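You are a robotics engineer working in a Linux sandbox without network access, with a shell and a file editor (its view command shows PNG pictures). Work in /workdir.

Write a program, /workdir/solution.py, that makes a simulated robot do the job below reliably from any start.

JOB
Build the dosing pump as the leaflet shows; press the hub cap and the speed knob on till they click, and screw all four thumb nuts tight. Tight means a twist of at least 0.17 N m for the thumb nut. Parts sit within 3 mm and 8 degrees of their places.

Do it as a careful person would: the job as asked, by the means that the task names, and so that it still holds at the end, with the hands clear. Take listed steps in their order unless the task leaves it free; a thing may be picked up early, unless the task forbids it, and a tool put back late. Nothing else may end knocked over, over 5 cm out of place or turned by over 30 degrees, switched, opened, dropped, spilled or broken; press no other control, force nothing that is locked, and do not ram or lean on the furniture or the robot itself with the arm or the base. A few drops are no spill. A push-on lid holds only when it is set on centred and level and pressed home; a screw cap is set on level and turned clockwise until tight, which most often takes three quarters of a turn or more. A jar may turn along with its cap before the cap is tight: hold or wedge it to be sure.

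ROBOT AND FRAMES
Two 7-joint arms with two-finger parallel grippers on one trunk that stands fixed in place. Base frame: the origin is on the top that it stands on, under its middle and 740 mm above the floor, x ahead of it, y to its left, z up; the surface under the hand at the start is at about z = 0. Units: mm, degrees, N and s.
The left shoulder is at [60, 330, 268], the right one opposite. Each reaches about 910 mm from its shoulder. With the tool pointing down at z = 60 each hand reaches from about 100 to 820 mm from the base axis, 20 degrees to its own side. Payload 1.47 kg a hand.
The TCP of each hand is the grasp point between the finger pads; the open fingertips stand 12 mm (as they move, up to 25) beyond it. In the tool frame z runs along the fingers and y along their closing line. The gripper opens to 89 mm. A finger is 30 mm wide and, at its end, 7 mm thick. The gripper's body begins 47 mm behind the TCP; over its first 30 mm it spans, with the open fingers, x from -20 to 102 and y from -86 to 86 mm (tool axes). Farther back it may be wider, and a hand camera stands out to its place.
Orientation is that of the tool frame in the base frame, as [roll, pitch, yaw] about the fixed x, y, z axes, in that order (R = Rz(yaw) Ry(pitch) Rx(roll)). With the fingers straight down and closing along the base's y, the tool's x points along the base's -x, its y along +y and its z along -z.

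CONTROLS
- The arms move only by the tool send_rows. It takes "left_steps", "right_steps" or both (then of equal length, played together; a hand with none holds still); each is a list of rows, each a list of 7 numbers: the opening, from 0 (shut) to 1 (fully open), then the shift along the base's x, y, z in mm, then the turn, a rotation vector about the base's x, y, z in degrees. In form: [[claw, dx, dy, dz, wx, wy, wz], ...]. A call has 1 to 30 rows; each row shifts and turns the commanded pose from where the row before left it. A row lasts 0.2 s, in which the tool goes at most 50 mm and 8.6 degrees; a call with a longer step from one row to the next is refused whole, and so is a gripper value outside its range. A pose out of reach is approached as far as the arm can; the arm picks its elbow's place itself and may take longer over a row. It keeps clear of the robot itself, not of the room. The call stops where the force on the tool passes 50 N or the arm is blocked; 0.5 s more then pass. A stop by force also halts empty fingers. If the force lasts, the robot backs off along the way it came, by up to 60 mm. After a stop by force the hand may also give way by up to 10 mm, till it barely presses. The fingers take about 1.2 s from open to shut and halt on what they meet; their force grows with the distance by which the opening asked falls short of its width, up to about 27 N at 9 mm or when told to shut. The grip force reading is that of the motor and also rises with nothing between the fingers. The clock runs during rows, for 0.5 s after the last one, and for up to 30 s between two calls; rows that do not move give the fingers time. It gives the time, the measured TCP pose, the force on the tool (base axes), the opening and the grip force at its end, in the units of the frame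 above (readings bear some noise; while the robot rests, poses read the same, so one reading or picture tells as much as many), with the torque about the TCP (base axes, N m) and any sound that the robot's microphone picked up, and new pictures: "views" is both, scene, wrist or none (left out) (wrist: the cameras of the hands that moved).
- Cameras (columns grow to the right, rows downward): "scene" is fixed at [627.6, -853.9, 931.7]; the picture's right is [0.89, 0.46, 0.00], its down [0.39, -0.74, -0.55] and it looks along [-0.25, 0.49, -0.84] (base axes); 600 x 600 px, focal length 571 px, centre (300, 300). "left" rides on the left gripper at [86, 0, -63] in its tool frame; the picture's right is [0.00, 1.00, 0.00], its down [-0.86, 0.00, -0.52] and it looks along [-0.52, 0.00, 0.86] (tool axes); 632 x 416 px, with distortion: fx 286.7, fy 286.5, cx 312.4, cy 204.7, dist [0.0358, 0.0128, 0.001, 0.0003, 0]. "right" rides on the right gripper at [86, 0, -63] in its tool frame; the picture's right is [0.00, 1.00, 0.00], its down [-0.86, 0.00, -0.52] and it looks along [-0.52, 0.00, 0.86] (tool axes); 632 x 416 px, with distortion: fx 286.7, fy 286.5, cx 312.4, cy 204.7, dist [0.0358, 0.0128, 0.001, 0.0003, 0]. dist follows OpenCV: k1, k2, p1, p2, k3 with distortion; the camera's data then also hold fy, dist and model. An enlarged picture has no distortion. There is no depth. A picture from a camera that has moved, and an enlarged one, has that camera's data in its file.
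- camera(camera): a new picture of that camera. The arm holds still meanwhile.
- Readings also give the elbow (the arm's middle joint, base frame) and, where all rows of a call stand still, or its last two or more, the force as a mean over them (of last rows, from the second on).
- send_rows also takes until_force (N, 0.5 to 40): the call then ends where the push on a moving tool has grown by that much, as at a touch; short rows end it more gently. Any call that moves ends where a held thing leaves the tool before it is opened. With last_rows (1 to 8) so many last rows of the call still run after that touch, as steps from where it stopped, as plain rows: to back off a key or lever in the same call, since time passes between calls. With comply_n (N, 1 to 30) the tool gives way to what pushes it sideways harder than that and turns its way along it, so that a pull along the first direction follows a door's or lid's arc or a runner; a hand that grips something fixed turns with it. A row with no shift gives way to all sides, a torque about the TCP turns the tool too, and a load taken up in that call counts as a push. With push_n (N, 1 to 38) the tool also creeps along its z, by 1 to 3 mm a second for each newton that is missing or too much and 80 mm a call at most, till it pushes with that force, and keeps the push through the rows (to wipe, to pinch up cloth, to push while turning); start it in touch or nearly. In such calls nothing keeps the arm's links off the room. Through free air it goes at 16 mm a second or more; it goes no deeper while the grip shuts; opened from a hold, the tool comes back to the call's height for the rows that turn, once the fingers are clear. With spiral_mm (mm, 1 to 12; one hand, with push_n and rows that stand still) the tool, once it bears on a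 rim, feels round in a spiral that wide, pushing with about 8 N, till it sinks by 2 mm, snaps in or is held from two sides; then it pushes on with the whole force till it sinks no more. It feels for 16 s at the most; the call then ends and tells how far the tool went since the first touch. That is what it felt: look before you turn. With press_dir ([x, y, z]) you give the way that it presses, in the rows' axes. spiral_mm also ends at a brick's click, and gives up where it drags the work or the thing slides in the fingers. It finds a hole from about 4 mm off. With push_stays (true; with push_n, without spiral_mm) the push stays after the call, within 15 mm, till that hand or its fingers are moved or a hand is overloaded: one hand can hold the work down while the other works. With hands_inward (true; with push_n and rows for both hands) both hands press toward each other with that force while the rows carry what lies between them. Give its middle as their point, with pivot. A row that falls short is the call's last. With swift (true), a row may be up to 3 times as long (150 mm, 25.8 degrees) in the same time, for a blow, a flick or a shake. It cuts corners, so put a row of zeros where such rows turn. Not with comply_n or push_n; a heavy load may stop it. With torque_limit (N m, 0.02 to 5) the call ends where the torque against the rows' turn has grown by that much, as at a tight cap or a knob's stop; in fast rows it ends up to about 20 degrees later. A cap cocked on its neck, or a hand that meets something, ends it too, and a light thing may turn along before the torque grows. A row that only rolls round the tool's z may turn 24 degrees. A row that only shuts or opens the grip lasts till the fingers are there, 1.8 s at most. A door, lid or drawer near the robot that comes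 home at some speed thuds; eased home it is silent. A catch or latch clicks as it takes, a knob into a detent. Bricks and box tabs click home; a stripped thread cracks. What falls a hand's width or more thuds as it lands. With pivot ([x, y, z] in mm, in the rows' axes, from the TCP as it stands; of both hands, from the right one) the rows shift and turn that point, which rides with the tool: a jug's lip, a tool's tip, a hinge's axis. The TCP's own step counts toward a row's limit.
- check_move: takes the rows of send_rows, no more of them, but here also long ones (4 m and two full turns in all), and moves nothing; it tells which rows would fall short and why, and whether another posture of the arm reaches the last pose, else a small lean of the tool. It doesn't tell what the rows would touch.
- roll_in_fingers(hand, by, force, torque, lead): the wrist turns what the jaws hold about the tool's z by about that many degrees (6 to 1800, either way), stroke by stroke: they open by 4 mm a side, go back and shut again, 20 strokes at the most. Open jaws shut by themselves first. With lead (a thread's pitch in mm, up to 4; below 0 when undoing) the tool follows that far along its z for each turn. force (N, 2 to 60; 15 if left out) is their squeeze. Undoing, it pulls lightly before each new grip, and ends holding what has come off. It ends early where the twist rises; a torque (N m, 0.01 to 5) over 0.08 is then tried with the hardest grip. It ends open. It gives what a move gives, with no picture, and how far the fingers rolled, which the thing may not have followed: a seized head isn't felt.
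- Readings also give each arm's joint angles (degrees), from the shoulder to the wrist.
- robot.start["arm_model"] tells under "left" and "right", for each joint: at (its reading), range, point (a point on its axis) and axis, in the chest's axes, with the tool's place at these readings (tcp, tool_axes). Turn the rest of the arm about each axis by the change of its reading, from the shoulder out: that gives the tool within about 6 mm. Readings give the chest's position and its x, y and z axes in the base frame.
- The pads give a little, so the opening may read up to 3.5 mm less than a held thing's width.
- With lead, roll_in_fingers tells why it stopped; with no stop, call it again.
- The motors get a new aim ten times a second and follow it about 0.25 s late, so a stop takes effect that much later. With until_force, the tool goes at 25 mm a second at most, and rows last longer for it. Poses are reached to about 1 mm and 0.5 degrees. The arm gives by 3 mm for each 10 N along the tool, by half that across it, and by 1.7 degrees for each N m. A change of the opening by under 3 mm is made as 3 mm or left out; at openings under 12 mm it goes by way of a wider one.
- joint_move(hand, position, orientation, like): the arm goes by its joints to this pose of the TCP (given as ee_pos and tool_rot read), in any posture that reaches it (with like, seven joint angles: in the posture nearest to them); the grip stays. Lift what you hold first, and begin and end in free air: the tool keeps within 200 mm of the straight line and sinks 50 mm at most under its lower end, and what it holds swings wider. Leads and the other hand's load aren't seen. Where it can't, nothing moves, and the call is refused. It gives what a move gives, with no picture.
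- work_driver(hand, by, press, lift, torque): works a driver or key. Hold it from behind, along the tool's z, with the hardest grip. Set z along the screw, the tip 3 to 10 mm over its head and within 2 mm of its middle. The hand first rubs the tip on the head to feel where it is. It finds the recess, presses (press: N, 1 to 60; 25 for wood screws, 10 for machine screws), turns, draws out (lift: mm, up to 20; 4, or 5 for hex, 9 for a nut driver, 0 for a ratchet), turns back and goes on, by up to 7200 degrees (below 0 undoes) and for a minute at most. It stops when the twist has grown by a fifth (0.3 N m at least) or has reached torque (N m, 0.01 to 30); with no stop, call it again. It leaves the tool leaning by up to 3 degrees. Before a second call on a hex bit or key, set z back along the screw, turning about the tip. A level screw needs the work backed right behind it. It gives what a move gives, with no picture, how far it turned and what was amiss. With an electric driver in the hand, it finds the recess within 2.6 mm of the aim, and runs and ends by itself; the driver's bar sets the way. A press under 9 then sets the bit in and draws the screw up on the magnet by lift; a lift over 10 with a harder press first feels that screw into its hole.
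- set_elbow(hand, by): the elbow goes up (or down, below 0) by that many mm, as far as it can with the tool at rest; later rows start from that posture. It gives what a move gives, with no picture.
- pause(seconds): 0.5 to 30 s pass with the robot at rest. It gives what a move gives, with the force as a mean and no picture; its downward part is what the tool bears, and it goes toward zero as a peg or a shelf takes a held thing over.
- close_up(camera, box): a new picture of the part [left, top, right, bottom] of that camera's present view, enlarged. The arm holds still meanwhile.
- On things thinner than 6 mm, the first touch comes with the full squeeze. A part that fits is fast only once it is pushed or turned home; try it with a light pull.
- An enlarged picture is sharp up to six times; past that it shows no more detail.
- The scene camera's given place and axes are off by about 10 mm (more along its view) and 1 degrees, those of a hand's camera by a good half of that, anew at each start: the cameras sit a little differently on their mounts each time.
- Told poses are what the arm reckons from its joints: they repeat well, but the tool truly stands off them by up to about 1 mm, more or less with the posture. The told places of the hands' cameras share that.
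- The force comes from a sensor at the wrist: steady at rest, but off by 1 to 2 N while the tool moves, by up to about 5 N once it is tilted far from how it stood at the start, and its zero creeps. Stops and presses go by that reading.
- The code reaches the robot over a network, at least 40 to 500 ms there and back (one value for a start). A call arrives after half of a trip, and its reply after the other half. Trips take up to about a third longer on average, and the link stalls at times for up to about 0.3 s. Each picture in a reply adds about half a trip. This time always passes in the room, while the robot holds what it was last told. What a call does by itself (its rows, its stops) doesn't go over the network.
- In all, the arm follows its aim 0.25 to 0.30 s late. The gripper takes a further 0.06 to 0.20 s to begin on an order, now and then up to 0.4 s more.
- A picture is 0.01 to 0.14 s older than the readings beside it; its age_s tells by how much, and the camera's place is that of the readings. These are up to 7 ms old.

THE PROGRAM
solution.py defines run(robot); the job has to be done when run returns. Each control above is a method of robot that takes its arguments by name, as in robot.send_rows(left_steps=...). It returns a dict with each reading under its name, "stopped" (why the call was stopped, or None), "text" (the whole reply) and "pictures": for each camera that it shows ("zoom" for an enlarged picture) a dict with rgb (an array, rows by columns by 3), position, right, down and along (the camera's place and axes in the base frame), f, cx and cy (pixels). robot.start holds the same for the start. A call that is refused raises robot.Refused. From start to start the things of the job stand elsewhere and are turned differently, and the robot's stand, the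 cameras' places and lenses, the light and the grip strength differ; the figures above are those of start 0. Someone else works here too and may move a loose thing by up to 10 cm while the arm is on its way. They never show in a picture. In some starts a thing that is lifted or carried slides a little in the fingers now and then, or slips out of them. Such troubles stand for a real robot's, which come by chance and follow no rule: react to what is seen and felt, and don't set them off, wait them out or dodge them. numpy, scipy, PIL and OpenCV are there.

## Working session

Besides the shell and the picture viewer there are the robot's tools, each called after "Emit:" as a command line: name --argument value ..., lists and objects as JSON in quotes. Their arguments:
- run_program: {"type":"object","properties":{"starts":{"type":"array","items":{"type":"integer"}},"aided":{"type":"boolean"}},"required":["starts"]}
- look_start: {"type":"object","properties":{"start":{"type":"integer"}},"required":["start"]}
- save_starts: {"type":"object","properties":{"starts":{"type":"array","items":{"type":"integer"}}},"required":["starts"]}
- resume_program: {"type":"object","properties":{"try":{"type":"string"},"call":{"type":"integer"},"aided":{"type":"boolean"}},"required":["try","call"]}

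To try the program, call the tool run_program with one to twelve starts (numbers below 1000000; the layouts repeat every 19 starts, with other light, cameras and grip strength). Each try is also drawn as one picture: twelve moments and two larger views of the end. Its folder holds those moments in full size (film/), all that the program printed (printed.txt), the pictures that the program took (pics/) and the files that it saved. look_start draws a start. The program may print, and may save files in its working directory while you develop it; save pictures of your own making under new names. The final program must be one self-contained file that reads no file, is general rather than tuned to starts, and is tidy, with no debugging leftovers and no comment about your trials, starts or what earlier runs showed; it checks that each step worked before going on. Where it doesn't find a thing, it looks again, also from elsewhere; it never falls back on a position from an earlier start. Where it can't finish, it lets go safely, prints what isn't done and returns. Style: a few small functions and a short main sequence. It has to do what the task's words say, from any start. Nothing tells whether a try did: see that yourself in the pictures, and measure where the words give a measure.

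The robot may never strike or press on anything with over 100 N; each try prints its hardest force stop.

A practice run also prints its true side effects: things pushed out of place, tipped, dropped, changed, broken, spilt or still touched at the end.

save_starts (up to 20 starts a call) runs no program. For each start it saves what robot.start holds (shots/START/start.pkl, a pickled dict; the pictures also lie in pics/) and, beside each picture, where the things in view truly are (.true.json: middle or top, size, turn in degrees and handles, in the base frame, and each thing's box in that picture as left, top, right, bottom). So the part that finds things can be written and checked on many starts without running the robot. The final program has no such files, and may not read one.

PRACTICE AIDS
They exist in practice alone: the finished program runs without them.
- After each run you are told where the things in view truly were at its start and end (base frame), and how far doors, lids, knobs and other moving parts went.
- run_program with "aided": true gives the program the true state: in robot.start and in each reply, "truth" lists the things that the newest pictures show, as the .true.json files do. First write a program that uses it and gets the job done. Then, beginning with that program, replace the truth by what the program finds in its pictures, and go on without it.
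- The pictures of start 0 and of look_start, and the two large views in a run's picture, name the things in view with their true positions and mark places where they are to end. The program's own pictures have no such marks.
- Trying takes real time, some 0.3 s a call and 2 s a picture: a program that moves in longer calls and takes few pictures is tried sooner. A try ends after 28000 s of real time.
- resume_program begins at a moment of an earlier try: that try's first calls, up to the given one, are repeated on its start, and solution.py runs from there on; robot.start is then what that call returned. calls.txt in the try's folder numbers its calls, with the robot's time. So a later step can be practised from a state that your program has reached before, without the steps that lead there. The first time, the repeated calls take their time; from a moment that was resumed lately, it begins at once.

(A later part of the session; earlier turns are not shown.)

```bash
cd /workdir; cat src/a_geometry.py src/b_vision.py src/c_models.py
```

```text
"""Builds the dosing pump with the right arm, guided by the camera on its hand.

Each part is a small geometric model that is fitted to the edges in the pictures: where it lies,
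how it sits in the fingers, and whether it has reached its seat. Units are mm, degrees and N.
"""
import itertools
from contextlib import suppress
from dataclasses import dataclass
from functools import lru_cache

import cv2
import numpy as np
from numpy.linalg import det, inv, norm
from scipy.optimize import least_squares
from scipy.spatial import ConvexHull
from scipy.spatial.transform import Rotation


class Trouble(Exception):
    """A step did not work."""


class Lost(Trouble):
    """A part is nowhere to be seen."""


class OutOfReach(Trouble):
    """The hand has no free way to where it should go."""


# ---------------------------------------------------------------- poses (4 x 4 matrices)

X, Y, Z = np.eye(3)


def frame(position=(0, 0, 0), turn=(0, 0, 0)):
    pose = np.eye(4)
    pose[:3, :3] = Rotation.from_rotvec(np.array(turn, float), degrees=True).as_matrix()
    pose[:3, 3] = position
    return pose


def at(x=0, y=0, z=0, yaw=0):
    return frame((x, y, z), yaw * Z)


def apply(pose, points):
    return np.asarray(points, float) @ pose[:3, :3].T + pose[:3, 3]


def nudged(pose, shift=(0, 0, 0), turn=(0, 0, 0)):
    """The pose shifted, and turned about its own origin, along the base's axes."""
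    return frame(pose[:3, 3] + shift, turn) @ frame(-pose[:3, 3]) @ pose


def turn_between(start, end):
    return Rotation.from_matrix(end[:3, :3] @ start[:3, :3].T).as_rotvec(degrees=True)


def move_between(start, end):
    return np.r_[(end - start)[:3, 3], turn_between(start, end)]


def heading(vector):
    return np.degrees(np.arctan2(vector[1], vector[0]))


def polar(radius, angle, z=0):
    return np.array([radius * np.cos(np.radians(angle)), radius * np.sin(np.radians(angle)), z])


def wrap(angle, period=360):
    return (angle + period / 2) % period - period / 2


def lean(pose):
    return np.degrees(np.arccos(np.clip(pose[2, 2], -1, 1)))


def unit(vectors):
    return vectors / (norm(vectors, axis=-1, keepdims=True) + 1e-12)


def cheapest(options):
    """Options that begin with their cost, in order and without the hopeless ones."""
    return sorted((option for option in options if option[0] < 40), key=lambda option: option[0])


# ---------------------------------------------------------------- shapes

def circle(radius, z=0, x=0, y=0):
    count = 24 if radius < 6 else 40
    return np.array([polar(radius, angle, z) + (x, y, 0) for angle in np.arange(count) * 360 / count])


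def lathe(*profile, x=0, y=0):
    return np.vstack([circle(radius, z, x, y) for radius, z in profile])


def rectangle(xs, ys, z):
    return np.array([(xs[i], ys[j], z) for i, j in ((0, 0), (1, 0), (1, 1), (0, 1))], float)


def box(xs, ys, zs):
    return np.vstack([rectangle(xs, ys, z) for z in zs])


def rounded_square(half, radius, z):
    return np.array([polar((half - radius) * 2 ** .5, corner, z) + polar(radius, corner + step)
                     for corner in (45, 135, 225, 315) for step in (-45, -27, -9, 9, 27, 45)])


def triangle(side, tip, z):
    """A triangle with cut corners, from the distances of its sides and tips; one tip is at +x."""
    half = (2 * side - tip) / 3 ** .5
    return np.vstack([apply(at(yaw=yaw), [(tip, -half, z), (tip, half, z)]) for yaw in (0, 120, 240)])


def ball(points):
    middle = (points.min(0) + points.max(0)) / 2
    return middle, norm(points - middle, axis=1).max()


def surface_points(hull, spacing):
    """Points spread over a convex hull."""
    points = []
    for corners in hull.points[hull.simplices]:
        count = int(np.ceil(norm(corners - np.roll(corners, 1, 0), axis=1).max() / spacing))
        shares = [(i, j, count - i - j) for i in range(count + 1) for j in range(count + 1 - i)]
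        points.append(np.array(shares) @ corners / count)
    points = np.vstack([hull.points] + points)
    return points[np.unique((points / spacing * 1.5).round(), axis=0, return_index=True)[1]]


class Shape:
    """Convex solids, and closed rims that lie on their top or bottom faces."""

    def __init__(self, solids, top_rims=(), bottom_rims=(), spacing=1.0):
        self.corners = np.vstack(solids)
        self.middle, self.radius = ball(self.corners)
        self.balls = [ball(solid) for solid in solids]
        self.planes, self.skins, edges = [], [], []
        for solid in solids:
            hull = ConvexHull(solid)
            self.planes.append(np.unique(hull.equations.round(5), axis=0))
            self.skins.append(surface_points(hull, max(4, 2 * spacing)))
            normals = hull.equations[:, :3]
            for face, (corners, neighbours) in enumerate(zip(hull.simplices, hull.neighbors)):
                for k, other in enumerate(neighbours):
                    bend = normals[face] @ normals[other]
                    if face < other and bend < .9999:
                        ends = solid[np.delete(corners, k)]
                        edges.append((*ends, normals[face], normals[other], bend < .9))
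        for rims, normal in ((top_rims, Z), (bottom_rims, -Z)):
            edges += [(a, b, normal, normal, True) for rim in rims for a, b in zip(rim, np.roll(rim, 1, 0))]
        pieces = []
        for a, b, *faces in edges:
            count = int(np.ceil(norm(b - a) / spacing))
            pieces += [(a + (b - a) * (k + .5) / count, (b - a) / count, *faces) for k in range(count)]
        self.points, self.spans, self.left, self.right, self.sharp = map(np.array, zip(*pieces))

    def hides(self, pose, points, eye):
        """Tells for each point whether the shape stands between it and the eye."""
        points, eye = apply(inv(pose), points), apply(inv(pose), eye)
        hidden, rays = np.zeros(len(points), bool), unit(points - eye)
        for planes, (middle, radius) in zip(self.planes, self.balls):
            near = norm(np.cross(middle - eye, rays), axis=1) < radius
            start = points[near] @ planes[:, :3].T + planes[:, 3] + .25
            rate = planes[:, :3] @ eye + planes[:, 3] + .25 - start + 1e-9
            crossing = -start / rate
            hidden[near] |= np.where(rate < 0, crossing, 0).max(1) < np.where(rate > 0, crossing, 1).min(1)
        return hidden

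    def outline(self, pose, view):
        """The edge pieces that the view shows: their points, directions and lengths."""
        sight = apply(inv(pose), view.eye) - self.points
        left, right = (self.left * sight).sum(1) > 0, (self.right * sight).sum(1) > 0
        drawn = (left != right) | (self.sharp & left)
        points, spans = apply(pose, self.points[drawn]), self.spans[drawn] @ pose[:3, :3].T
        keep = view.shows(points)
        if len(self.planes) > 1:
            keep &= ~self.hides(pose, points, view.eye)
        points, spans = points[keep], spans[keep]
        return points, unit(spans), norm(np.cross(spans, unit(points - view.eye)), axis=1)

    def foot(self, pose):
        return apply(pose, self.corners)[:, 2].min()

    def rested(self, attitude, place):
        """The pose with this attitude in which the shape's middle stands over the place, its foot on it."""
        pose = nudged(attitude, place - apply(attitude, self.middle))
        return nudged(pose, (place[2] - self.foot(pose)) * Z)


# ---------------------------------------------------------------- seeing

def told_pose(picture):
    pose = frame(picture['position'])
    axes = np.column_stack([picture['right'], picture['down'], picture['along']])
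    pose[:3, :3] = Rotation.from_matrix(axes).as_matrix()
    return pose


class View:
    """A picture from a camera at a pose. Screens are the (shape, pose) pairs that hide things in it."""

    def __init__(self, picture, pose, screens=()):
        self.picture, self.pose, self.screens, self.blurred = picture, pose, list(screens), {}
        self.eye = pose[:3, 3]
        self.size = np.array(picture['rgb'].shape[1::-1])
        self.focal, self.centre = picture['f'], np.array([picture['cx'], picture['cy']])

    def remounted(self, mount):
        return View(self.picture, told_pose(self.picture) @ mount, self.screens)

    def stretch(self, flat):
        k1, k2 = self.picture.get('dist', (0, 0))[:2]
        square = np.minimum((flat ** 2).sum(-1, keepdims=True), 3)
        return 1 + k1 * square + k2 * square ** 2

    def project(self, points):
        local = apply(inv(self.pose), points)
        flat = local[..., :2] / np.maximum(local[..., 2:], 1e-3)
        return flat * self.stretch(flat) * self.focal + self.centre

    def rays(self, pixels):
        flat = bent = (np.asarray(pixels, float) - self.centre) / self.focal
        for _ in range(6):
            flat = bent / self.stretch(flat)
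        return unit(flat @ self.pose[:3, :2].T + self.pose[:3, 2])

    def drop(self, rays, z):
        """Where rays from the eye meet the level z."""
        return self.eye + rays * (z - self.eye[2]) / np.minimum(rays[..., 2:], -1e-3)

    def pixel(self, point):
        """The size of a pixel at that point."""
        return max((point - self.eye) @ self.pose[:3, 2], 1) / self.focal

    def inside(self, points):
        pixels = self.project(points)
        return ((pixels > 3) & (pixels < self.size - 3)).all(-1)

    def shows(self, points):
        seen = self.inside(points)
        for shape, pose in self.screens:
            seen[seen] = ~shape.hides(pose, points[seen], self.eye)
        return seen

    def uncovered(self, things, margin):
        """A mask of the picture without what these (shape, pose) pairs cover, grown by a margin in pixels."""
        mask = np.ones(self.size[::-1], np.uint8)
        for shape, pose in things:
            for skin in shape.skins:
                points = apply(pose, skin)
                local = apply(inv(self.pose), points)
                points = points[norm(local[:, :2], axis=1) < 4 * local[:, 2]]
                if len(points) > 2:
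                    cv2.fillConvexPoly(mask, cv2.convexHull(self.project(points).astype(np.int32)), 0)
        return cv2.erode(mask, np.ones((2 * margin + 1,) * 2, np.uint8), borderValue=0)

    def free(self, grid, known=()):
        """1 at those points of a grid that are in the picture and apart from the screens and the known things."""
        mask = self.uncovered([*self.screens, *known], 3)
        return cv2.remap(mask, self.project(grid).astype(np.float32), None, cv2.INTER_NEAREST)

    def sample(self, grid, step):
        """The colours at a two-dimensional grid of points, smoothed to suit their spacing."""
        blur = round(max(.7, .6 * step / self.pixel(grid.reshape(-1, 3).mean(0))) * 3) / 3
        if blur not in self.blurred:
            self.blurred[blur] = cv2.GaussianBlur(self.picture['rgb'].astype(np.float32), (0, 0), blur)
        pixels = (self.project(grid) - .5).astype(np.float32)
        return cv2.remap(self.blurred[blur], pixels, None, cv2.INTER_LINEAR, borderMode=cv2.BORDER_REPLICATE)


def level_grid(centre, half, step):
    """Points on the level of the centre; x runs along the rows, y down the columns."""
    count = int(half / step)
    y, x = np.mgrid[-count:count + 1, -count:count + 1] * step
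    return np.dstack([x, y, 0 * x]) + centre


def edge_field(colours):
    """For each pixel the edge's doubled direction, with a length that levels off at 1."""
    dx, dy = (cv2.Sobel(colours, cv2.CV_32F, *order, scale=1 / 8) for order in ((1, 0), (0, 1)))
    size = np.sqrt((dx * dx + dy * dy).sum(2, keepdims=True))
    return np.dstack([(dy * dy - dx * dx).sum(2), -2 * (dx * dy).sum(2)]) / (size * (size + 8) + 1e-6)


def correlate(edges, cells, directions, lengths, count):
    """Slides an outline, given in cells from its middle, over an edge field; gives the best score and shift."""
    angles = 2 * np.arctan2(directions[:, 1], directions[:, 0])
    cells = np.clip(cells.round().astype(int) + count, 0, 2 * count)
    template = np.zeros((2 * count + 1, 2 * count + 1, 2), np.float32)
    np.add.at(template, (cells[:, 1], cells[:, 0]), np.c_[np.cos(angles), np.sin(angles)] * lengths[:, None])
    scores = cv2.matchTemplate(edges, template, cv2.TM_CCORR) / np.sqrt(lengths.sum() + 1)
    _, score, _, cell = cv2.minMaxLoc(scores)
    return score, np.append(np.array(cell) - len(scores) // 2, 0)


def search(shape, guesses, view, reach):
    """Slides each guessed pose sideways over the picture; gives the slid poses, the best match first."""
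    centre = apply(guesses[0], shape.middle)
    step = max(view.pixel(centre), (min(shape.radius, 30) + reach) / 130)
    half = 1.4 * shape.radius
    edges = edge_field(view.sample(level_grid(centre, half + reach, step), step))
    matches = []
    for guess in guesses:
        points, directions, lengths = shape.outline(guess, view)
        flat, ahead = (view.drop(p - view.eye, centre[2]) - centre for p in (points, points + directions))
        score, shift = correlate(edges, flat[:, :2] / step, ahead - flat, lengths, int(half / step))
        matches.append((score, nudged(guess, shift * step)))
    return [pose for _, pose in sorted(matches, key=lambda match: -match[0])]


def edges_across(view, points, normals, reach):
    """The offsets and strengths of the picture's edges along a short line through each point."""
    step = max(view.pixel(points.mean(0)), reach / 10)
    count = int(np.ceil(reach / step)) + 3
    offsets = np.arange(-count, count + 1) * step
    colours = view.sample(points[:, None] + offsets[:, None] * normals[:, None], step)
    slope = norm(colours[:, 2:] - colours[:, :-2], axis=2) / 2
    before, here, after = slope[:, :-2], slope[:, 1:-1], slope[:, 2:]
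    peak = (here >= before) & (here > after)
    fine = np.where(peak, (after - before) / (2 * (2 * here - before - after) + 1e-6), 0)
    return offsets[2:-2] + fine * step, peak * here ** 2 / (here ** 2 + 16), step


@dataclass
class Fit:
    pose: np.ndarray
    share: float = 0  # how much of the expected outline was found
    spread: float = 0  # the same, with all directions in the picture counting alike
    length: float = 0  # how long that outline is

    @property
    def merit(self):
        return self.spread * self.length ** .25


def refine(shape, pose, views, leeway, reach=1.5):
    """Fits the pose to the edges. Leeway holds the likely shifts and turns as rows of six numbers."""
    leeway = np.diag(leeway) if np.ndim(leeway) == 1 else np.array(leeway)
    total = np.zeros(len(leeway))
    for span in (reach, reach / 2, .5, .3):
        middle, pieces = apply(pose, shape.middle), []
        for view in views:
            points, directions, lengths = shape.outline(pose, view)
            if len(points) > 5:
                normals = unit(np.cross(directions, points - view.eye))
                rates = np.c_[normals, np.radians(np.cross(points - middle, normals))] @ leeway.T
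                edges = edges_across(view, points, normals, 2 * span)
                pieces.append((rates, unit(normals @ view.pose[:3, :2]), lengths, *edges))
        if not pieces:
            return Fit(pose)
        change = np.zeros(len(leeway))
        for _ in range(6):
            matrix, pull, found, expected = np.eye(len(leeway)), -total, 0, 0
            for rates, across, lengths, offsets, strengths, step in pieces:
                width = max(span / 2, .7 * step)
                near = strengths * np.exp(-.5 * ((offsets - (rates @ change)[:, None]) / width) ** 2)
                aim = (near * offsets).sum(1) / (near.sum(1) + 1e-9)
                weights = near.max(1) * lengths
                found, expected = found + across.T * weights @ across, expected + across.T * lengths @ across
                matrix = matrix + rates.T * weights @ rates / width ** 2 / 8
                pull = pull + rates.T @ (aim * weights) / width ** 2 / 8
            change = np.linalg.solve(matrix, pull)
        total += change
        move = change @ leeway
        pose = frame(middle + move[:3], move[3:]) @ frame(-middle) @ pose
    spread = np.sqrt(abs(det(found)) / det(expected + 2 * np.eye(2)))
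    return Fit(pose, found.trace() / expected.trace(), spread, expected.trace())


def locate(shape, guesses, view, reach, leeway, tries=6):
    """The best fit that any of the guessed poses leads to; shaken once, lest it cling to a shadow's edge."""
    fits = [refine(shape, pose, [view], leeway) for pose in search(shape, guesses, view, reach)[:tries]]
    best = max(fits, key=lambda fit: fit.merit)
    fits += [refine(shape, nudged(best.pose, polar(2.2, angle)), [view], leeway) for angle in range(0, 360, 60)]
    return max(fits, key=lambda fit: fit.merit)

# ---------------------------------------------------------------- the pump; a part's origin is at its foot

DECK, SHAFT_TOP, STUD_TOP, DIAL_TOP = 62, 112, 138, 76  # heights on the motor, whose origin is under the shaft
DIAL_X, SLOT_X, BOARD = 94, 17.85, 12
PITCH, TIGHT = 1, .24  # of a thumb nut: mm a turn, and N m with a margin over the 0.17 asked for
STUDS = [(40, 40), (-40, 40), (-40, -40), (40, -40)]
TRAY_HOLES = [(-75, -15), (-25, -15), (25, -15)]
PIN_PLACES = [tuple(polar(21, angle)[:2]) for angle in (90, 210, 330)]


def stud(x=0, y=0):
    return lathe((3, 120), (3, STUD_TOP - 1), (2, STUD_TOP), x=x, y=y)


def disc(height, bore, through):
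    top, foot = ([triangle(4.6, 7.05, z)] + [circle(bore, z, x, y) for x, y in PIN_PLACES] for z in (height, 0))
    return Shape([lathe((28.9, 0), (28.9, height))], top, foot if through else foot[:1])


def plate(height):
    return np.vstack([rounded_square(49.9, 6, z) for z in (0, height)])


def stud_holes(z):
    return [circle(3.65, z, x, y) for x, y in STUDS]


def slot_rim(x):
    half = [(4.85, -50), (4.85, -46.1), (7.85, -46.1), (7.85, -39.6), (4.85, -39.6), (4.85, -31)]
    return np.array([(x + dx, y, 56) for dx, y in half + [(-dx, y) for dx, y in half[::-1]]])


def barb(*profile):
    return apply(frame((0, 0, 12.2), 90 * X), lathe(*profile))


TICKS = [apply(at(DIAL_X, 0, DECK, angle), rectangle((17.85, 22.15), (-.5, .5), 0)) for angle in range(-30, 211, 30)]
MARKS = [rectangle((x - 8.1, x + 8.1), (-58.6, -51.4), DECK) for x in (-18, 18)]
DIAL_SHAFT = lathe((3, DECK), (3, DIAL_TOP - 1), (2, DIAL_TOP), x=DIAL_X)
DRIVE_SHAFT = np.vstack([triangle(4, 6.7, DECK), triangle(4, 6.7, SHAFT_TOP - .4), triangle(3.65, 6.5, SHAFT_TOP)])
MOTOR = Shape([box((-63.5, 123.5), (-61, 61), (0, DECK)), DRIVE_SHAFT, DIAL_SHAFT]
              + [lathe((3, DECK), (3, STUD_TOP), x=x, y=y) for x, y in STUDS], TICKS + MARKS, spacing=2)
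LANDMARKS = Shape([stud(x, y) for x, y in STUDS] + [DIAL_SHAFT], TICKS + MARKS)
DIAL = Shape([DIAL_SHAFT], TICKS)
SHAFT = Shape([DRIVE_SHAFT])
WASHER = Shape([lathe((14.45, 0), (15.05, .6), (15.05, 3.4), (14.45, 4))], [circle(7.75, 4)], [circle(7.75, 0)])
DRIVE, KEEPER = disc(9, 4.45, False), disc(7, 4.75, True)
PIN = Shape([lathe((2.8, 0), (4, 1.2), (4, 34.8), (2.8, 36))])
ROLLER = Shape([lathe((8.4, 0), (9, .6), (9, 19.4), (8.4, 20))], [circle(5, 20)], [circle(5, 0)])
CAP = Shape([lathe((10.5, 0), (11, .5), (11, 12), (10, 13))], [], [circle(7.3, 0)])
HOUSING = Shape([plate(56)], [circle(33.5, 56), slot_rim(-SLOT_X), slot_rim(SLOT_X)] + stud_holes(56),
                [circle(33.5, 0)] + stud_holes(0), spacing=2)
FITTING = Shape([box((-8.8, 8.8), (-5.6, 5.6), (.3, 28.9)), box((-4, 4), (5.6, 11.7), (0, 29)),
                 box((-6.8, 6.8), (11.7, 16.4), (.3, 28.9)), barb((3.3, 5.6), (3.3, 10.8)),
                 barb((4.3, 10.8), (3.3, 15.7)), barb((4.3, 15.7), (2.9, 21.8))])
COVER = Shape([plate(5), lathe((11, 5), (11, 18.8), (9.7, 20))], stud_holes(5), spacing=2)
NUT = Shape([lathe((12.5, 5.5), (12.5, 15.25), (11.9, 16)), lathe((6, 0), (6, 5.5))], [circle(4, 16)], [circle(4, 0)])
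KNOB = Shape([lathe((14, 0), (14, 16.5), (12.5, 18))], [], [circle(3.6, 0)])
TRAY = Shape([box((-115, 115), (-105, 105), (0, BOARD))], spacing=4)
STANDS = Shape([box((x - half, x + half), (37, 73), (BOARD, 20)) for x, half in ((-75, 18), (0, 18), (70, 5))]
               + [lathe((5, BOARD - 1), (5, BOARD), x=x, y=y) for x, y in TRAY_HOLES], spacing=2)
MAT = Shape([box((-90, 90), (-120, 120), (0, BOARD))], spacing=4)
LEAFLET = Shape([np.vstack([rectangle((-212, 212), (0, 160), 0), rectangle((-212, 212), (150, 160), 260)])], spacing=8)


# ---------------------------------------------------------------- the robot and its room

BASE = np.array([60., -330., 0.])  # the right arm's foot
TABLE = at(yaw=-45)  # x runs along the table's front edge, y toward the wall
TRUNK = Shape([lathe((52, 0), (52, 95)), box((-120, 73), (-30, 30), (90, 112)), lathe((20, 100), (14, 700))], spacing=6)
ARM_FOOT = Shape([lathe((65, 0), (65, 12)), lathe((48, 12), (48, 170)), box((-100, 0), (-30, 30), (0, 80))], spacing=6)
WALL = Shape([box((0, 1100), (520, 540), (0, 700))], spacing=20)


def on_table(points):
    along, back, _ = np.moveaxis(apply(inv(TABLE), points), -1, 0)
    return (abs(along - 545) < 565) & (abs(back - 65) < 365) & (norm((points - BASE)[..., :2], axis=-1) < 860)


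def finger_reach(width):
    """How far the fingertips stand beyond the TCP at this opening."""
    return np.sqrt(55 ** 2 - (width / 2 - 9) ** 2) - 29.9


@lru_cache
def fingers(width):
    """The fingers and their links in the tool's frame, a little oversize."""
    tip, inner = finger_reach(width) + 1.5, width / 2 - .7
    one = [np.vstack([rectangle((-17, 17), (inner, inner + thick), tip - back) for back, thick in ((0, 9), (46, 20))]),
           np.vstack([rectangle((-20, 20), (inner, inner + thick), tip - back) for back, thick in ((38, 40), (90, 60))])]
    return Shape(one + [solid * (1, -1, 1) for solid in one], spacing=8)
```

```bash
cd /workdir; cat src/d_survey.py src/e_hand.py
```

```text
# ---------------------------------------------------------------- finding things in the overview pictures

OVERVIEW_MIDDLE, OVERVIEW_HALF = np.array([350., -335., 0.]), 620


def raised_points(views):
    """Features above the table that two views share, once each is redrawn on a plane that leans like the leaflet."""
    sift, features, points = cv2.SIFT_create(1200, contrastThreshold=.025), [], []
    grid = apply(TABLE @ frame((430, 310, 90), 60 * X), level_grid(0 * Z, 400, 1.2)[125:-165])
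    for view in views:
        grey = cv2.cvtColor(view.sample(grid, 1.2), cv2.COLOR_RGB2GRAY).astype(np.uint8)
        keys, looks = sift.detectAndCompute(grey, view.free(grid))
        if keys:
            columns, rows = np.round([key.pt for key in keys]).astype(int).T
            features.append((view.eye, unit(grid[rows, columns] - view.eye), unit(looks)))
    for (eye, rays, looks), (other_eye, other_rays, other_looks) in itertools.combinations(features, 2):
        baseline, likeness = other_eye - eye, looks @ other_looks.T
        partners = other_rays[likeness.argmax(1)]
        normals = np.cross(rays, partners)
        depths = (np.cross(baseline, partners) * normals).sum(1) / ((normals ** 2).sum(1) + 1e-9)
        meeting = (abs((unit(np.cross(rays, baseline)) * partners).sum(1)) < .025) & (depths > 120)
        points += [point for point in (eye + rays * depths[:, None])[meeting & (likeness.max(1) > .88)] if 15 < point[2] < 265]
    points = np.reshape(points, (-1, 3))
    return points[np.unique((points / (20, 20, 200)).round(), axis=0, return_index=True)[1]]


def find_leaflet(views):
    """The leaflet's pose: the leaning plane that holds the most raised features."""
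    points, planes = raised_points(views), []
    for yaw in range(-90, 1):
        along, back, up = apply(at(yaw=-yaw), points).T
        feet = back - up * np.tan(np.radians(30))
        planes += [(along[abs(feet - foot) < 5], yaw, foot) for foot in feet]
    along, yaw, foot = max(planes, key=lambda plane: len(plane[0]), default=((), 0, 0))
    if len(along) < 10:
        raise Trouble('the leaflet was not found')
    guesses = [at(yaw=yaw) @ at(np.median(along) + shift, foot) for shift in range(-140, 141, 10)]
    return max((refine(LEAFLET, guess, views, [6, 3, 0, 0, 0, 1], 5) for guess in guesses),
               key=lambda fit: fit.share * fit.length).pose


def mosaic(views, known, z, step, measure):
    """A measure of the colours in all views, laid onto the level z, without what the known things cover."""
    grid = level_grid(OVERVIEW_MIDDLE + z * Z, OVERVIEW_HALF, step)
    total, weights = 0, 1e-4
    for view in views:
        weight = (view.free(grid, known) * unit(view.eye - grid)[..., 2] ** 12)[..., None]
        total, weights = total + weight * np.atleast_3d(measure(view.sample(grid, step))), weights + weight
    return (total / weights * on_table(grid)[..., None]).astype(np.float32), grid


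def find_large(shape, z, foot, views, known, period=360):
    """The likeliest pose of a large thing, by the edges of its face at the height z over its foot."""
    step = shape.radius / 40
    edges, _ = mosaic(views, known, foot + z, step, edge_field)
    face = shape.sharp & (abs(shape.points[:, 2] - z) < .1)
    matches = []
    for yaw in np.arange(0, period, 3):
        pose = at(yaw=yaw) @ frame(-shape.middle * (1, 1, 0))
        spans = apply(at(yaw=yaw), shape.spans[face])
        score, shift = correlate(edges, apply(pose, shape.points[face])[:, :2] / step, spans, norm(spans, axis=1), 40)
        matches.append((score, nudged(pose, OVERVIEW_MIDDLE + shift * step + foot * Z)))
    return refine(shape, max(matches, key=lambda match: match[0])[1], views, [4, 4, 0, 0, 0, 3], 4).pose


def peaks(score, grid, least, count):
    """The grid's points with the highest scores, at least 22 mm apart."""
    spots = []
    while score.max() > least and len(spots) < count:
        spots.append(grid.reshape(-1, 3)[score.argmax()])
        score = score * (norm(grid - spots[-1], axis=2) > 22)
    return spots


def painted(colours, paint):
    """1 where white-balanced colours have this paint: a range of hues, or None for something small and dark."""
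    hue, saturation, value = cv2.split(cv2.cvtColor(colours.astype(np.float32), cv2.COLOR_RGB2HSV))
    if paint is None:
        surround = cv2.morphologyEx(value, cv2.MORPH_CLOSE, np.ones((31, 31)))
        return ((value < .5 * surround) & (saturation < .35)).astype(np.float32)
    return ((abs(wrap(hue - np.mean(paint))) < np.ptp(paint) / 2) & (saturation > .33) & (value > 25)).astype(np.float32)


def painted_spots(views, known, z, paint, balance):
    share, grid = mosaic(views, known, z, 2, lambda colours: painted(colours * balance, paint))
    return peaks(cv2.GaussianBlur(share, (0, 0), 3), grid, .15, 12)


def outlined_spots(views, known, z):
    """Places with closed outlines that belong to nothing known, the clearest first."""
    edges, grid = mosaic(views, known, z, 1.3, edge_field)
    edges *= np.maximum(1 - .3 / (norm(edges, axis=2, keepdims=True) + 1e-6), 0)
    all_edges, straight = (cv2.GaussianBlur(part, (0, 0), 6) for part in (norm(edges, axis=2), edges))
    return peaks(all_edges - norm(straight, axis=2), grid, .005, 20)


# ---------------------------------------------------------------- the hand

GAP = 3  # between an open finger and the part
WRIST = 300  # behind the TCP
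CLOSE = 125  # nearer than this to its own foot, the arm barely lets the hand come
MAST = 100, 205  # the bearing of the mast from the arm's foot, and the radius at which the wrist passes it
STROKE = 110  # how far a leaning hand can turn close to the arm's foot
PLUMB = 479  # at rest at this radius the upper arm stands plumb, and the shoulder can turn freely under it
SHOULDER = 76, 321  # the radius and height of the place near the shoulder to which the wrist cannot fold


def tool_pose(position, yaw, tilt=0):
    """The fingers point down with the camera behind the yaw's direction; a tilt swings them to its side."""
    return frame(position, yaw * Z) @ frame(turn=(tilt + 180) * Y)


def backed(pose, distance):
    return pose @ at(z=-distance)


def raised(pose, distance):
    return nudged(pose, distance * Z)


def from_foot(pose):
    return norm((pose[:3, 3] - BASE)[:2])


def wrist(pose):
    """Where the wrist is, seen from the arm's foot, and how far it is rolled; 180 is the middle of its range."""
    place = backed(pose, WRIST)[:3, 3] - BASE
    bearing = wrap(heading(place) - 45) + 45  # counted so that no swing leads round behind the foot, off the table
    return norm(place[:2]), bearing, (heading(pose[:, 1]) - 90 - bearing) % 360


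def steep(pose):
    """Whether the fingers are nearer to level than to upright."""
    return pose[2, 2] > -.7


def strain(pose):
    """How awkward a pose is for the arm. A steep tool must point sideways, or the wrist would hang under it."""
    radius, _, roll = wrist(pose)
    fold = np.hypot(radius - SHOULDER[0], backed(pose, WRIST)[2, 3] - SHOULDER[1])
    if min(radius, fold) < 100 or steep(pose) and (radius < 300 or abs(roll - 180) < 70):
        return np.inf
    cramped = max(0, 139 - fold, (190 - radius) / 2) / 7 + max(0, CLOSE - from_foot(pose)) / 3
    return (abs(roll - 180) / 130) ** 6 + cramped + max(0, radius - 700) / 7


def at_rest(pose, radius=420):
    """An upright pose high over the table, on the side of this pose's wrist but away from the trunk."""
    bearing = np.clip(wrist(pose)[1], -45, 50)
    return tool_pose(BASE + polar(radius, bearing, 340), bearing + 180)


def hand_boxes(width):
    """The room that the hand takes as it comes in and opens from this width: ranges of x, of |y| and of z."""
    tip, inner, outer = max(finger_reach(width), finger_reach(width + 2 * GAP)), width / 2, width / 2 + GAP
    finger = [(15, 7.5, 0), (8.5, 14, 8), (14, 20, 37), (14, 33, 49), (7, 50, 58)]
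    body = [(-20, 20, 0, 52, -220, -47), (0, 102, 0, 24, -220, -47), (-42, 42, 0, 55, -220, -77), (-58, 58, 0, 58, -380, -210)]
    return [(-half, half, inner, outer + thick, -220, tip - back) for half, thick, back in finger] + body


def clearance(points, pose, boxes, ahead=0):
    """The least sideways gap between the points and the hand as it goes that far ahead along its z."""
    corners = [(x, side * y, z) for *xs, _, y, _, z in boxes for x in xs for side in (-1, 1)]
    if apply(pose, corners)[:, 2].min() < 0:
        return -1
    x, y, z = apply(inv(pose), points).T
    near = (abs(x) < 130) & (abs(y) < 120)
    x, y, z = x[near], abs(y[near]), z[near]
    return min(np.max([x0 - x, x - x1, y0 - y, y - y1], axis=0)[(z > z0) & (z < z1 + ahead)].min(initial=25)
               for x0, x1, y0, y1, z0, z1 in boxes)


def swing(start, goal, height, ramp=.25, spacing=22):
    """Poses from start to goal in which the wrist goes round the arm's foot, and the tool by way of a height."""
    first, last = np.array(wrist(start)), np.array(wrist(goal))
    _, sweep, roll = last - first
    tipping = turn_between(start, nudged(goal, turn=-(sweep + roll) * Z))
    haste = 2.5 if steep(start) else 1
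    turning = abs(sweep + roll) + norm(tipping) * haste
    steps = max(norm((goal - start)[:3, 3]) + 2 * abs(sweep), 5 * turning) / spacing
    stages = np.array([(0, start[2, 3]), (ramp, height), (1 - ramp, height), (1, goal[2, 3])])
    radii, path = [(0, first[0]), (1, last[0])], []
    if (first[1] - MAST[0]) * (last[1] - MAST[0]) < 0:
        radii[1:1] = sorted((np.clip((MAST[0] + side - first[1]) / sweep, .1, .9), MAST[1]) for side in (-15, 15))
    for a, b in zip(stages, stages[1:]):
        count = int(np.ceil(norm((b - a) * (steps, 1 / spacing))))
        for share, z in np.linspace(a, b, count + 1)[1:]:
            tipped = nudged(start, turn=tipping * min(share * haste, 1))
            pose = nudged(tipped, turn=(sweep + roll) * share * Z)
            place = BASE + polar(np.interp(share, *zip(*radii)), first[1] + sweep * share)
            pose[:3, 3] = (place + WRIST * pose[:3, 2]) * (1, 1, 0) + z * Z
            path.append(pose)
    return path[:-1] + [goal]


class Hand:
    """The right hand and its camera. Its pose is as measured; rows go on from its aim."""

    def __init__(self, robot):
        self.robot, self.claw, self.mount, self.aim, self.heard = robot, 1., np.eye(4), np.eye(4), ''
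        self.read(robot.start)
        self.aim, self.idle, self.lens = self.pose, self.force, robot.start['pictures']['right']
        self.camera = inv(self.pose) @ told_pose(self.lens)

    def read(self, reply):
        """Takes in a reply. A small miss of the aim is mostly the arm's jitter; a large one means it has moved."""
        self.pose = frame(reply['right_ee_pos'])
        self.pose[:3, :3] = Rotation.from_euler('xyz', reply['right_tool_rot'], degrees=True).as_matrix()
        self.width, self.force, self.joints = (reply[f'right_{name}'] for name in ('width', 'ft_force', 'joint angles'))
        self.twist = reply['right_wrist_torque'][2]
        self.heard += str(reply.get('heard') or '')
        miss = move_between(self.aim, self.pose)
        self.aim = nudged(self.aim, *np.split(miss * np.where(abs(miss) > 1.2, 1, .25), 2))
        return reply['stopped']

    def call(self, control, **arguments):
        try:
            return getattr(self.robot, control)(**arguments)
        except self.robot.Refused as refusal:
            raise Trouble(f'the robot refused a move: {refusal}') from refusal

    def rows(self, path, step, turn):
        rows = []
        for start, end in zip([self.aim] + path, path):
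            move = move_between(start, end)
            count = int(max(norm(move[:3]) / step, norm(move[3:]) / turn)) + 1
            rows += [[self.claw, *(move / count).tolist()]] * count
        return rows

    def send(self, rows, **options):
        """Plays the rows; gives the reason if they were stopped."""
        for first in range(0, len(rows), 30):
            for row in rows[first:first + 30]:
                self.aim = nudged(self.aim, row[1:4], row[4:])
            stopped = self.read(self.call('send_rows', right_steps=rows[first:first + 30], **options))
            if stopped and 'left the tool' in stopped:
                raise Trouble('the part has slipped out of the fingers')
            if stopped:
                return stopped
        return None

    def stay(self, count, **options):
        return self.send([[self.claw] + [0.] * 6] * count, **options)

    def follow(self, path, step=48):
        stopped = self.send(self.rows(path, step, 8.4))
        if not stopped and 1.5 < abs(move_between(self.pose, path[-1])).max() < 12:
            stopped = self.send(self.rows(path[-1:], step, 8.4))
        if stopped or abs(move_between(self.pose, path[-1])).max() > 5:
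            raise Trouble(f'the arm {stopped or "fell short"}')
        self.idle = self.force

    def lift(self, distance):
        """Goes straight up, or back along the fingers if they reach in toward the arm's foot."""
        back = backed if self.aim[2, 0] < -.1 and from_foot(self.aim) < 300 else raised
        self.follow([back(self.aim, distance / 4), back(self.aim, distance)], 20)

    def feel(self, goal, step, force):
        """Goes straight to the goal, or until it meets something, and eases off; gives the distance left."""
        stopped = self.send(self.rows([goal], step, 1.5), until_force=force)
        left = norm(self.pose[:3, 3] - goal[:3, 3])
        if not stopped and left > 1.5 and norm(self.force) > 3:
            self.aim = goal
            self.send(self.rows([self.pose], 10, 1.5))
        return left

    def sink(self, z, step, force):
        """Feels straight down to a height; gives the height that is left."""
        self.feel(raised(self.aim, z - self.aim[2, 3]), step, force)
        return self.pose[2, 3] - z

    def ease_in(self, z, force):
        """Presses down toward a height and gives way to where a chamfer pushes it; tells whether it got there."""
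        for _ in range(4):
            if self.pose[2, 3] > z:
                self.stay(4, push_n=force)
            if self.pose[2, 3] > z:
                aside = np.subtract(self.force, self.idle) * (1, 1, 0)
                self.send([[self.claw, *(aside * .6 / max(norm(aside), 1)).tolist(), 0., 0., 0.]])
        return self.pose[2, 3] <= z

    def grip(self, width):
        self.claw = float(np.clip(width / 88.8, 0, 1))
        self.stay(2)

    def roll(self, turns, torque):
        """Screws down what is between the fingers and leaves them open; tells whether it has come tight."""
        left = turns * 360
        while left > 30:
            reply = self.call('roll_in_fingers', hand='right', by=min(left, 1800), force=20, torque=torque, lead=PITCH)
            self.read(reply)
            self.aim, self.claw, left = self.pose, self.width / 88.8, left - reply['fingers rolled']
            if 'rose to the torque' in reply['text'] or reply['fingers rolled'] < 20:
                return 'rose to the torque' in reply['text']
        return False

    def wind(self, width, lowest, torque):
        """Does the same in leaning strokes, for where the wrist has no room to roll upright."""
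        place, snug = self.pose[:3, 3], False
        for stroke in range(32):
            tcp = np.append(place[:2], max(place[2] - stroke * PITCH * STROKE / 360, lowest) + 2)
            start = tool_pose(tcp, heading(place - BASE) + 180 + STROKE / 2, -10)
            self.grip(width + 8)
            self.follow([start])
            self.grip(0 if snug else width - 6)
            for turned in np.arange(1, STROKE / 2, 1.5) if snug else ():
                self.send(self.rows([nudged(start, turn=-turned * Z)], 10, 8))
                if self.twist > torque:
                    self.grip(width + 8)
                    return True
            snug = not snug and self.send(self.rows([nudged(start, turn=-STROKE * Z)], 10, 8), torque_limit=torque / 2)
        self.grip(width + 8)
        return False

    def glide(self, path, step=48):
        """Follows a swing in stages and raises the elbow after each; tells whether the arm ends in a plain posture."""
        path = path[::-2][::-1]
        while path:
            near = sum(abs(wrist(pose)[1] - wrist(path[0])[1]) < 80 for pose in path)
            count = 2 if abs(self.joints[2]) > 40 else near
            self.follow(path[:count], step)
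            path = path[count:]
            if abs(self.joints[2]) > 25:
                with suppress(Trouble):
                    self.read(self.call('set_elbow', hand='right', by=200))
        return abs(self.joints[2]) < 80 and not (steep(self.pose) and self.joints[5] < 10)

    def unwind(self):
        """Goes up and takes a plain posture, in which the wrist can roll far either way."""
        plumb, rest = at_rest(self.pose, PLUMB), at_rest(self.pose, PLUMB - 19)
        with suppress(Trouble):
            self.lift(max(300 - self.pose[2, 3], 0))
        with suppress(Trouble):
            if self.pose[2, 3] > 180:
                self.glide(swing(self.aim, plumb, plumb[2, 3]))
        with suppress(Trouble):
            angles = Rotation.from_matrix(rest[:3, :3]).as_euler('xyz', degrees=True)
            self.read(self.call('joint_move', hand='right', position=rest[:3, 3].tolist(), orientation=angles.tolist(),
                                like=[float(wrist(rest)[1]), -4, 0, 103, 0, 81, 0]))
        self.aim = self.pose

    def reaches(self, path, onward):
        rows = self.rows([*path[::-1 - len(path) // 25][::-1], *onward], 2000, 170)
        return 'short' not in self.call('check_move', right_steps=rows)['text']

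    def foresee(self, pose, screens=()):
        """The view that the camera would have from this pose of the tool."""
        return View(self.lens, pose @ self.camera @ self.mount, screens)

    def look(self, point=None, radius=None, screens=()):
        """A new picture, enlarged around a point if one is given."""
        if point is None:
            picture = self.call('camera', camera='right')['pictures']['right']
        else:
            whole = self.foresee(self.pose)
            half = np.clip(radius / whole.pixel(point), 36, 200)
            middle = np.clip(whole.project(point), half, whole.size - half)
            area = [int(value) for value in (*(middle - half), *(middle + half))]
            picture = self.call('close_up', camera='right', box=area)['pictures']['zoom']
        return View(picture, told_pose(picture) @ self.mount, [(fingers(round(self.width)), self.pose), *screens])


def park_left_arm(robot):
    place, rows = np.array(robot.start['left_ee_pos'], float), []
    for goal in (np.array([*place[:2], max(place[2], 400)]), np.array([230, 170, 560])):
        count = int(norm(goal - place) / 45) + 1
        rows += [[1., *((goal - place) / count).tolist(), 0., 0., 0.]] * count
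        place = goal
    robot.send_rows(left_steps=rows)
```

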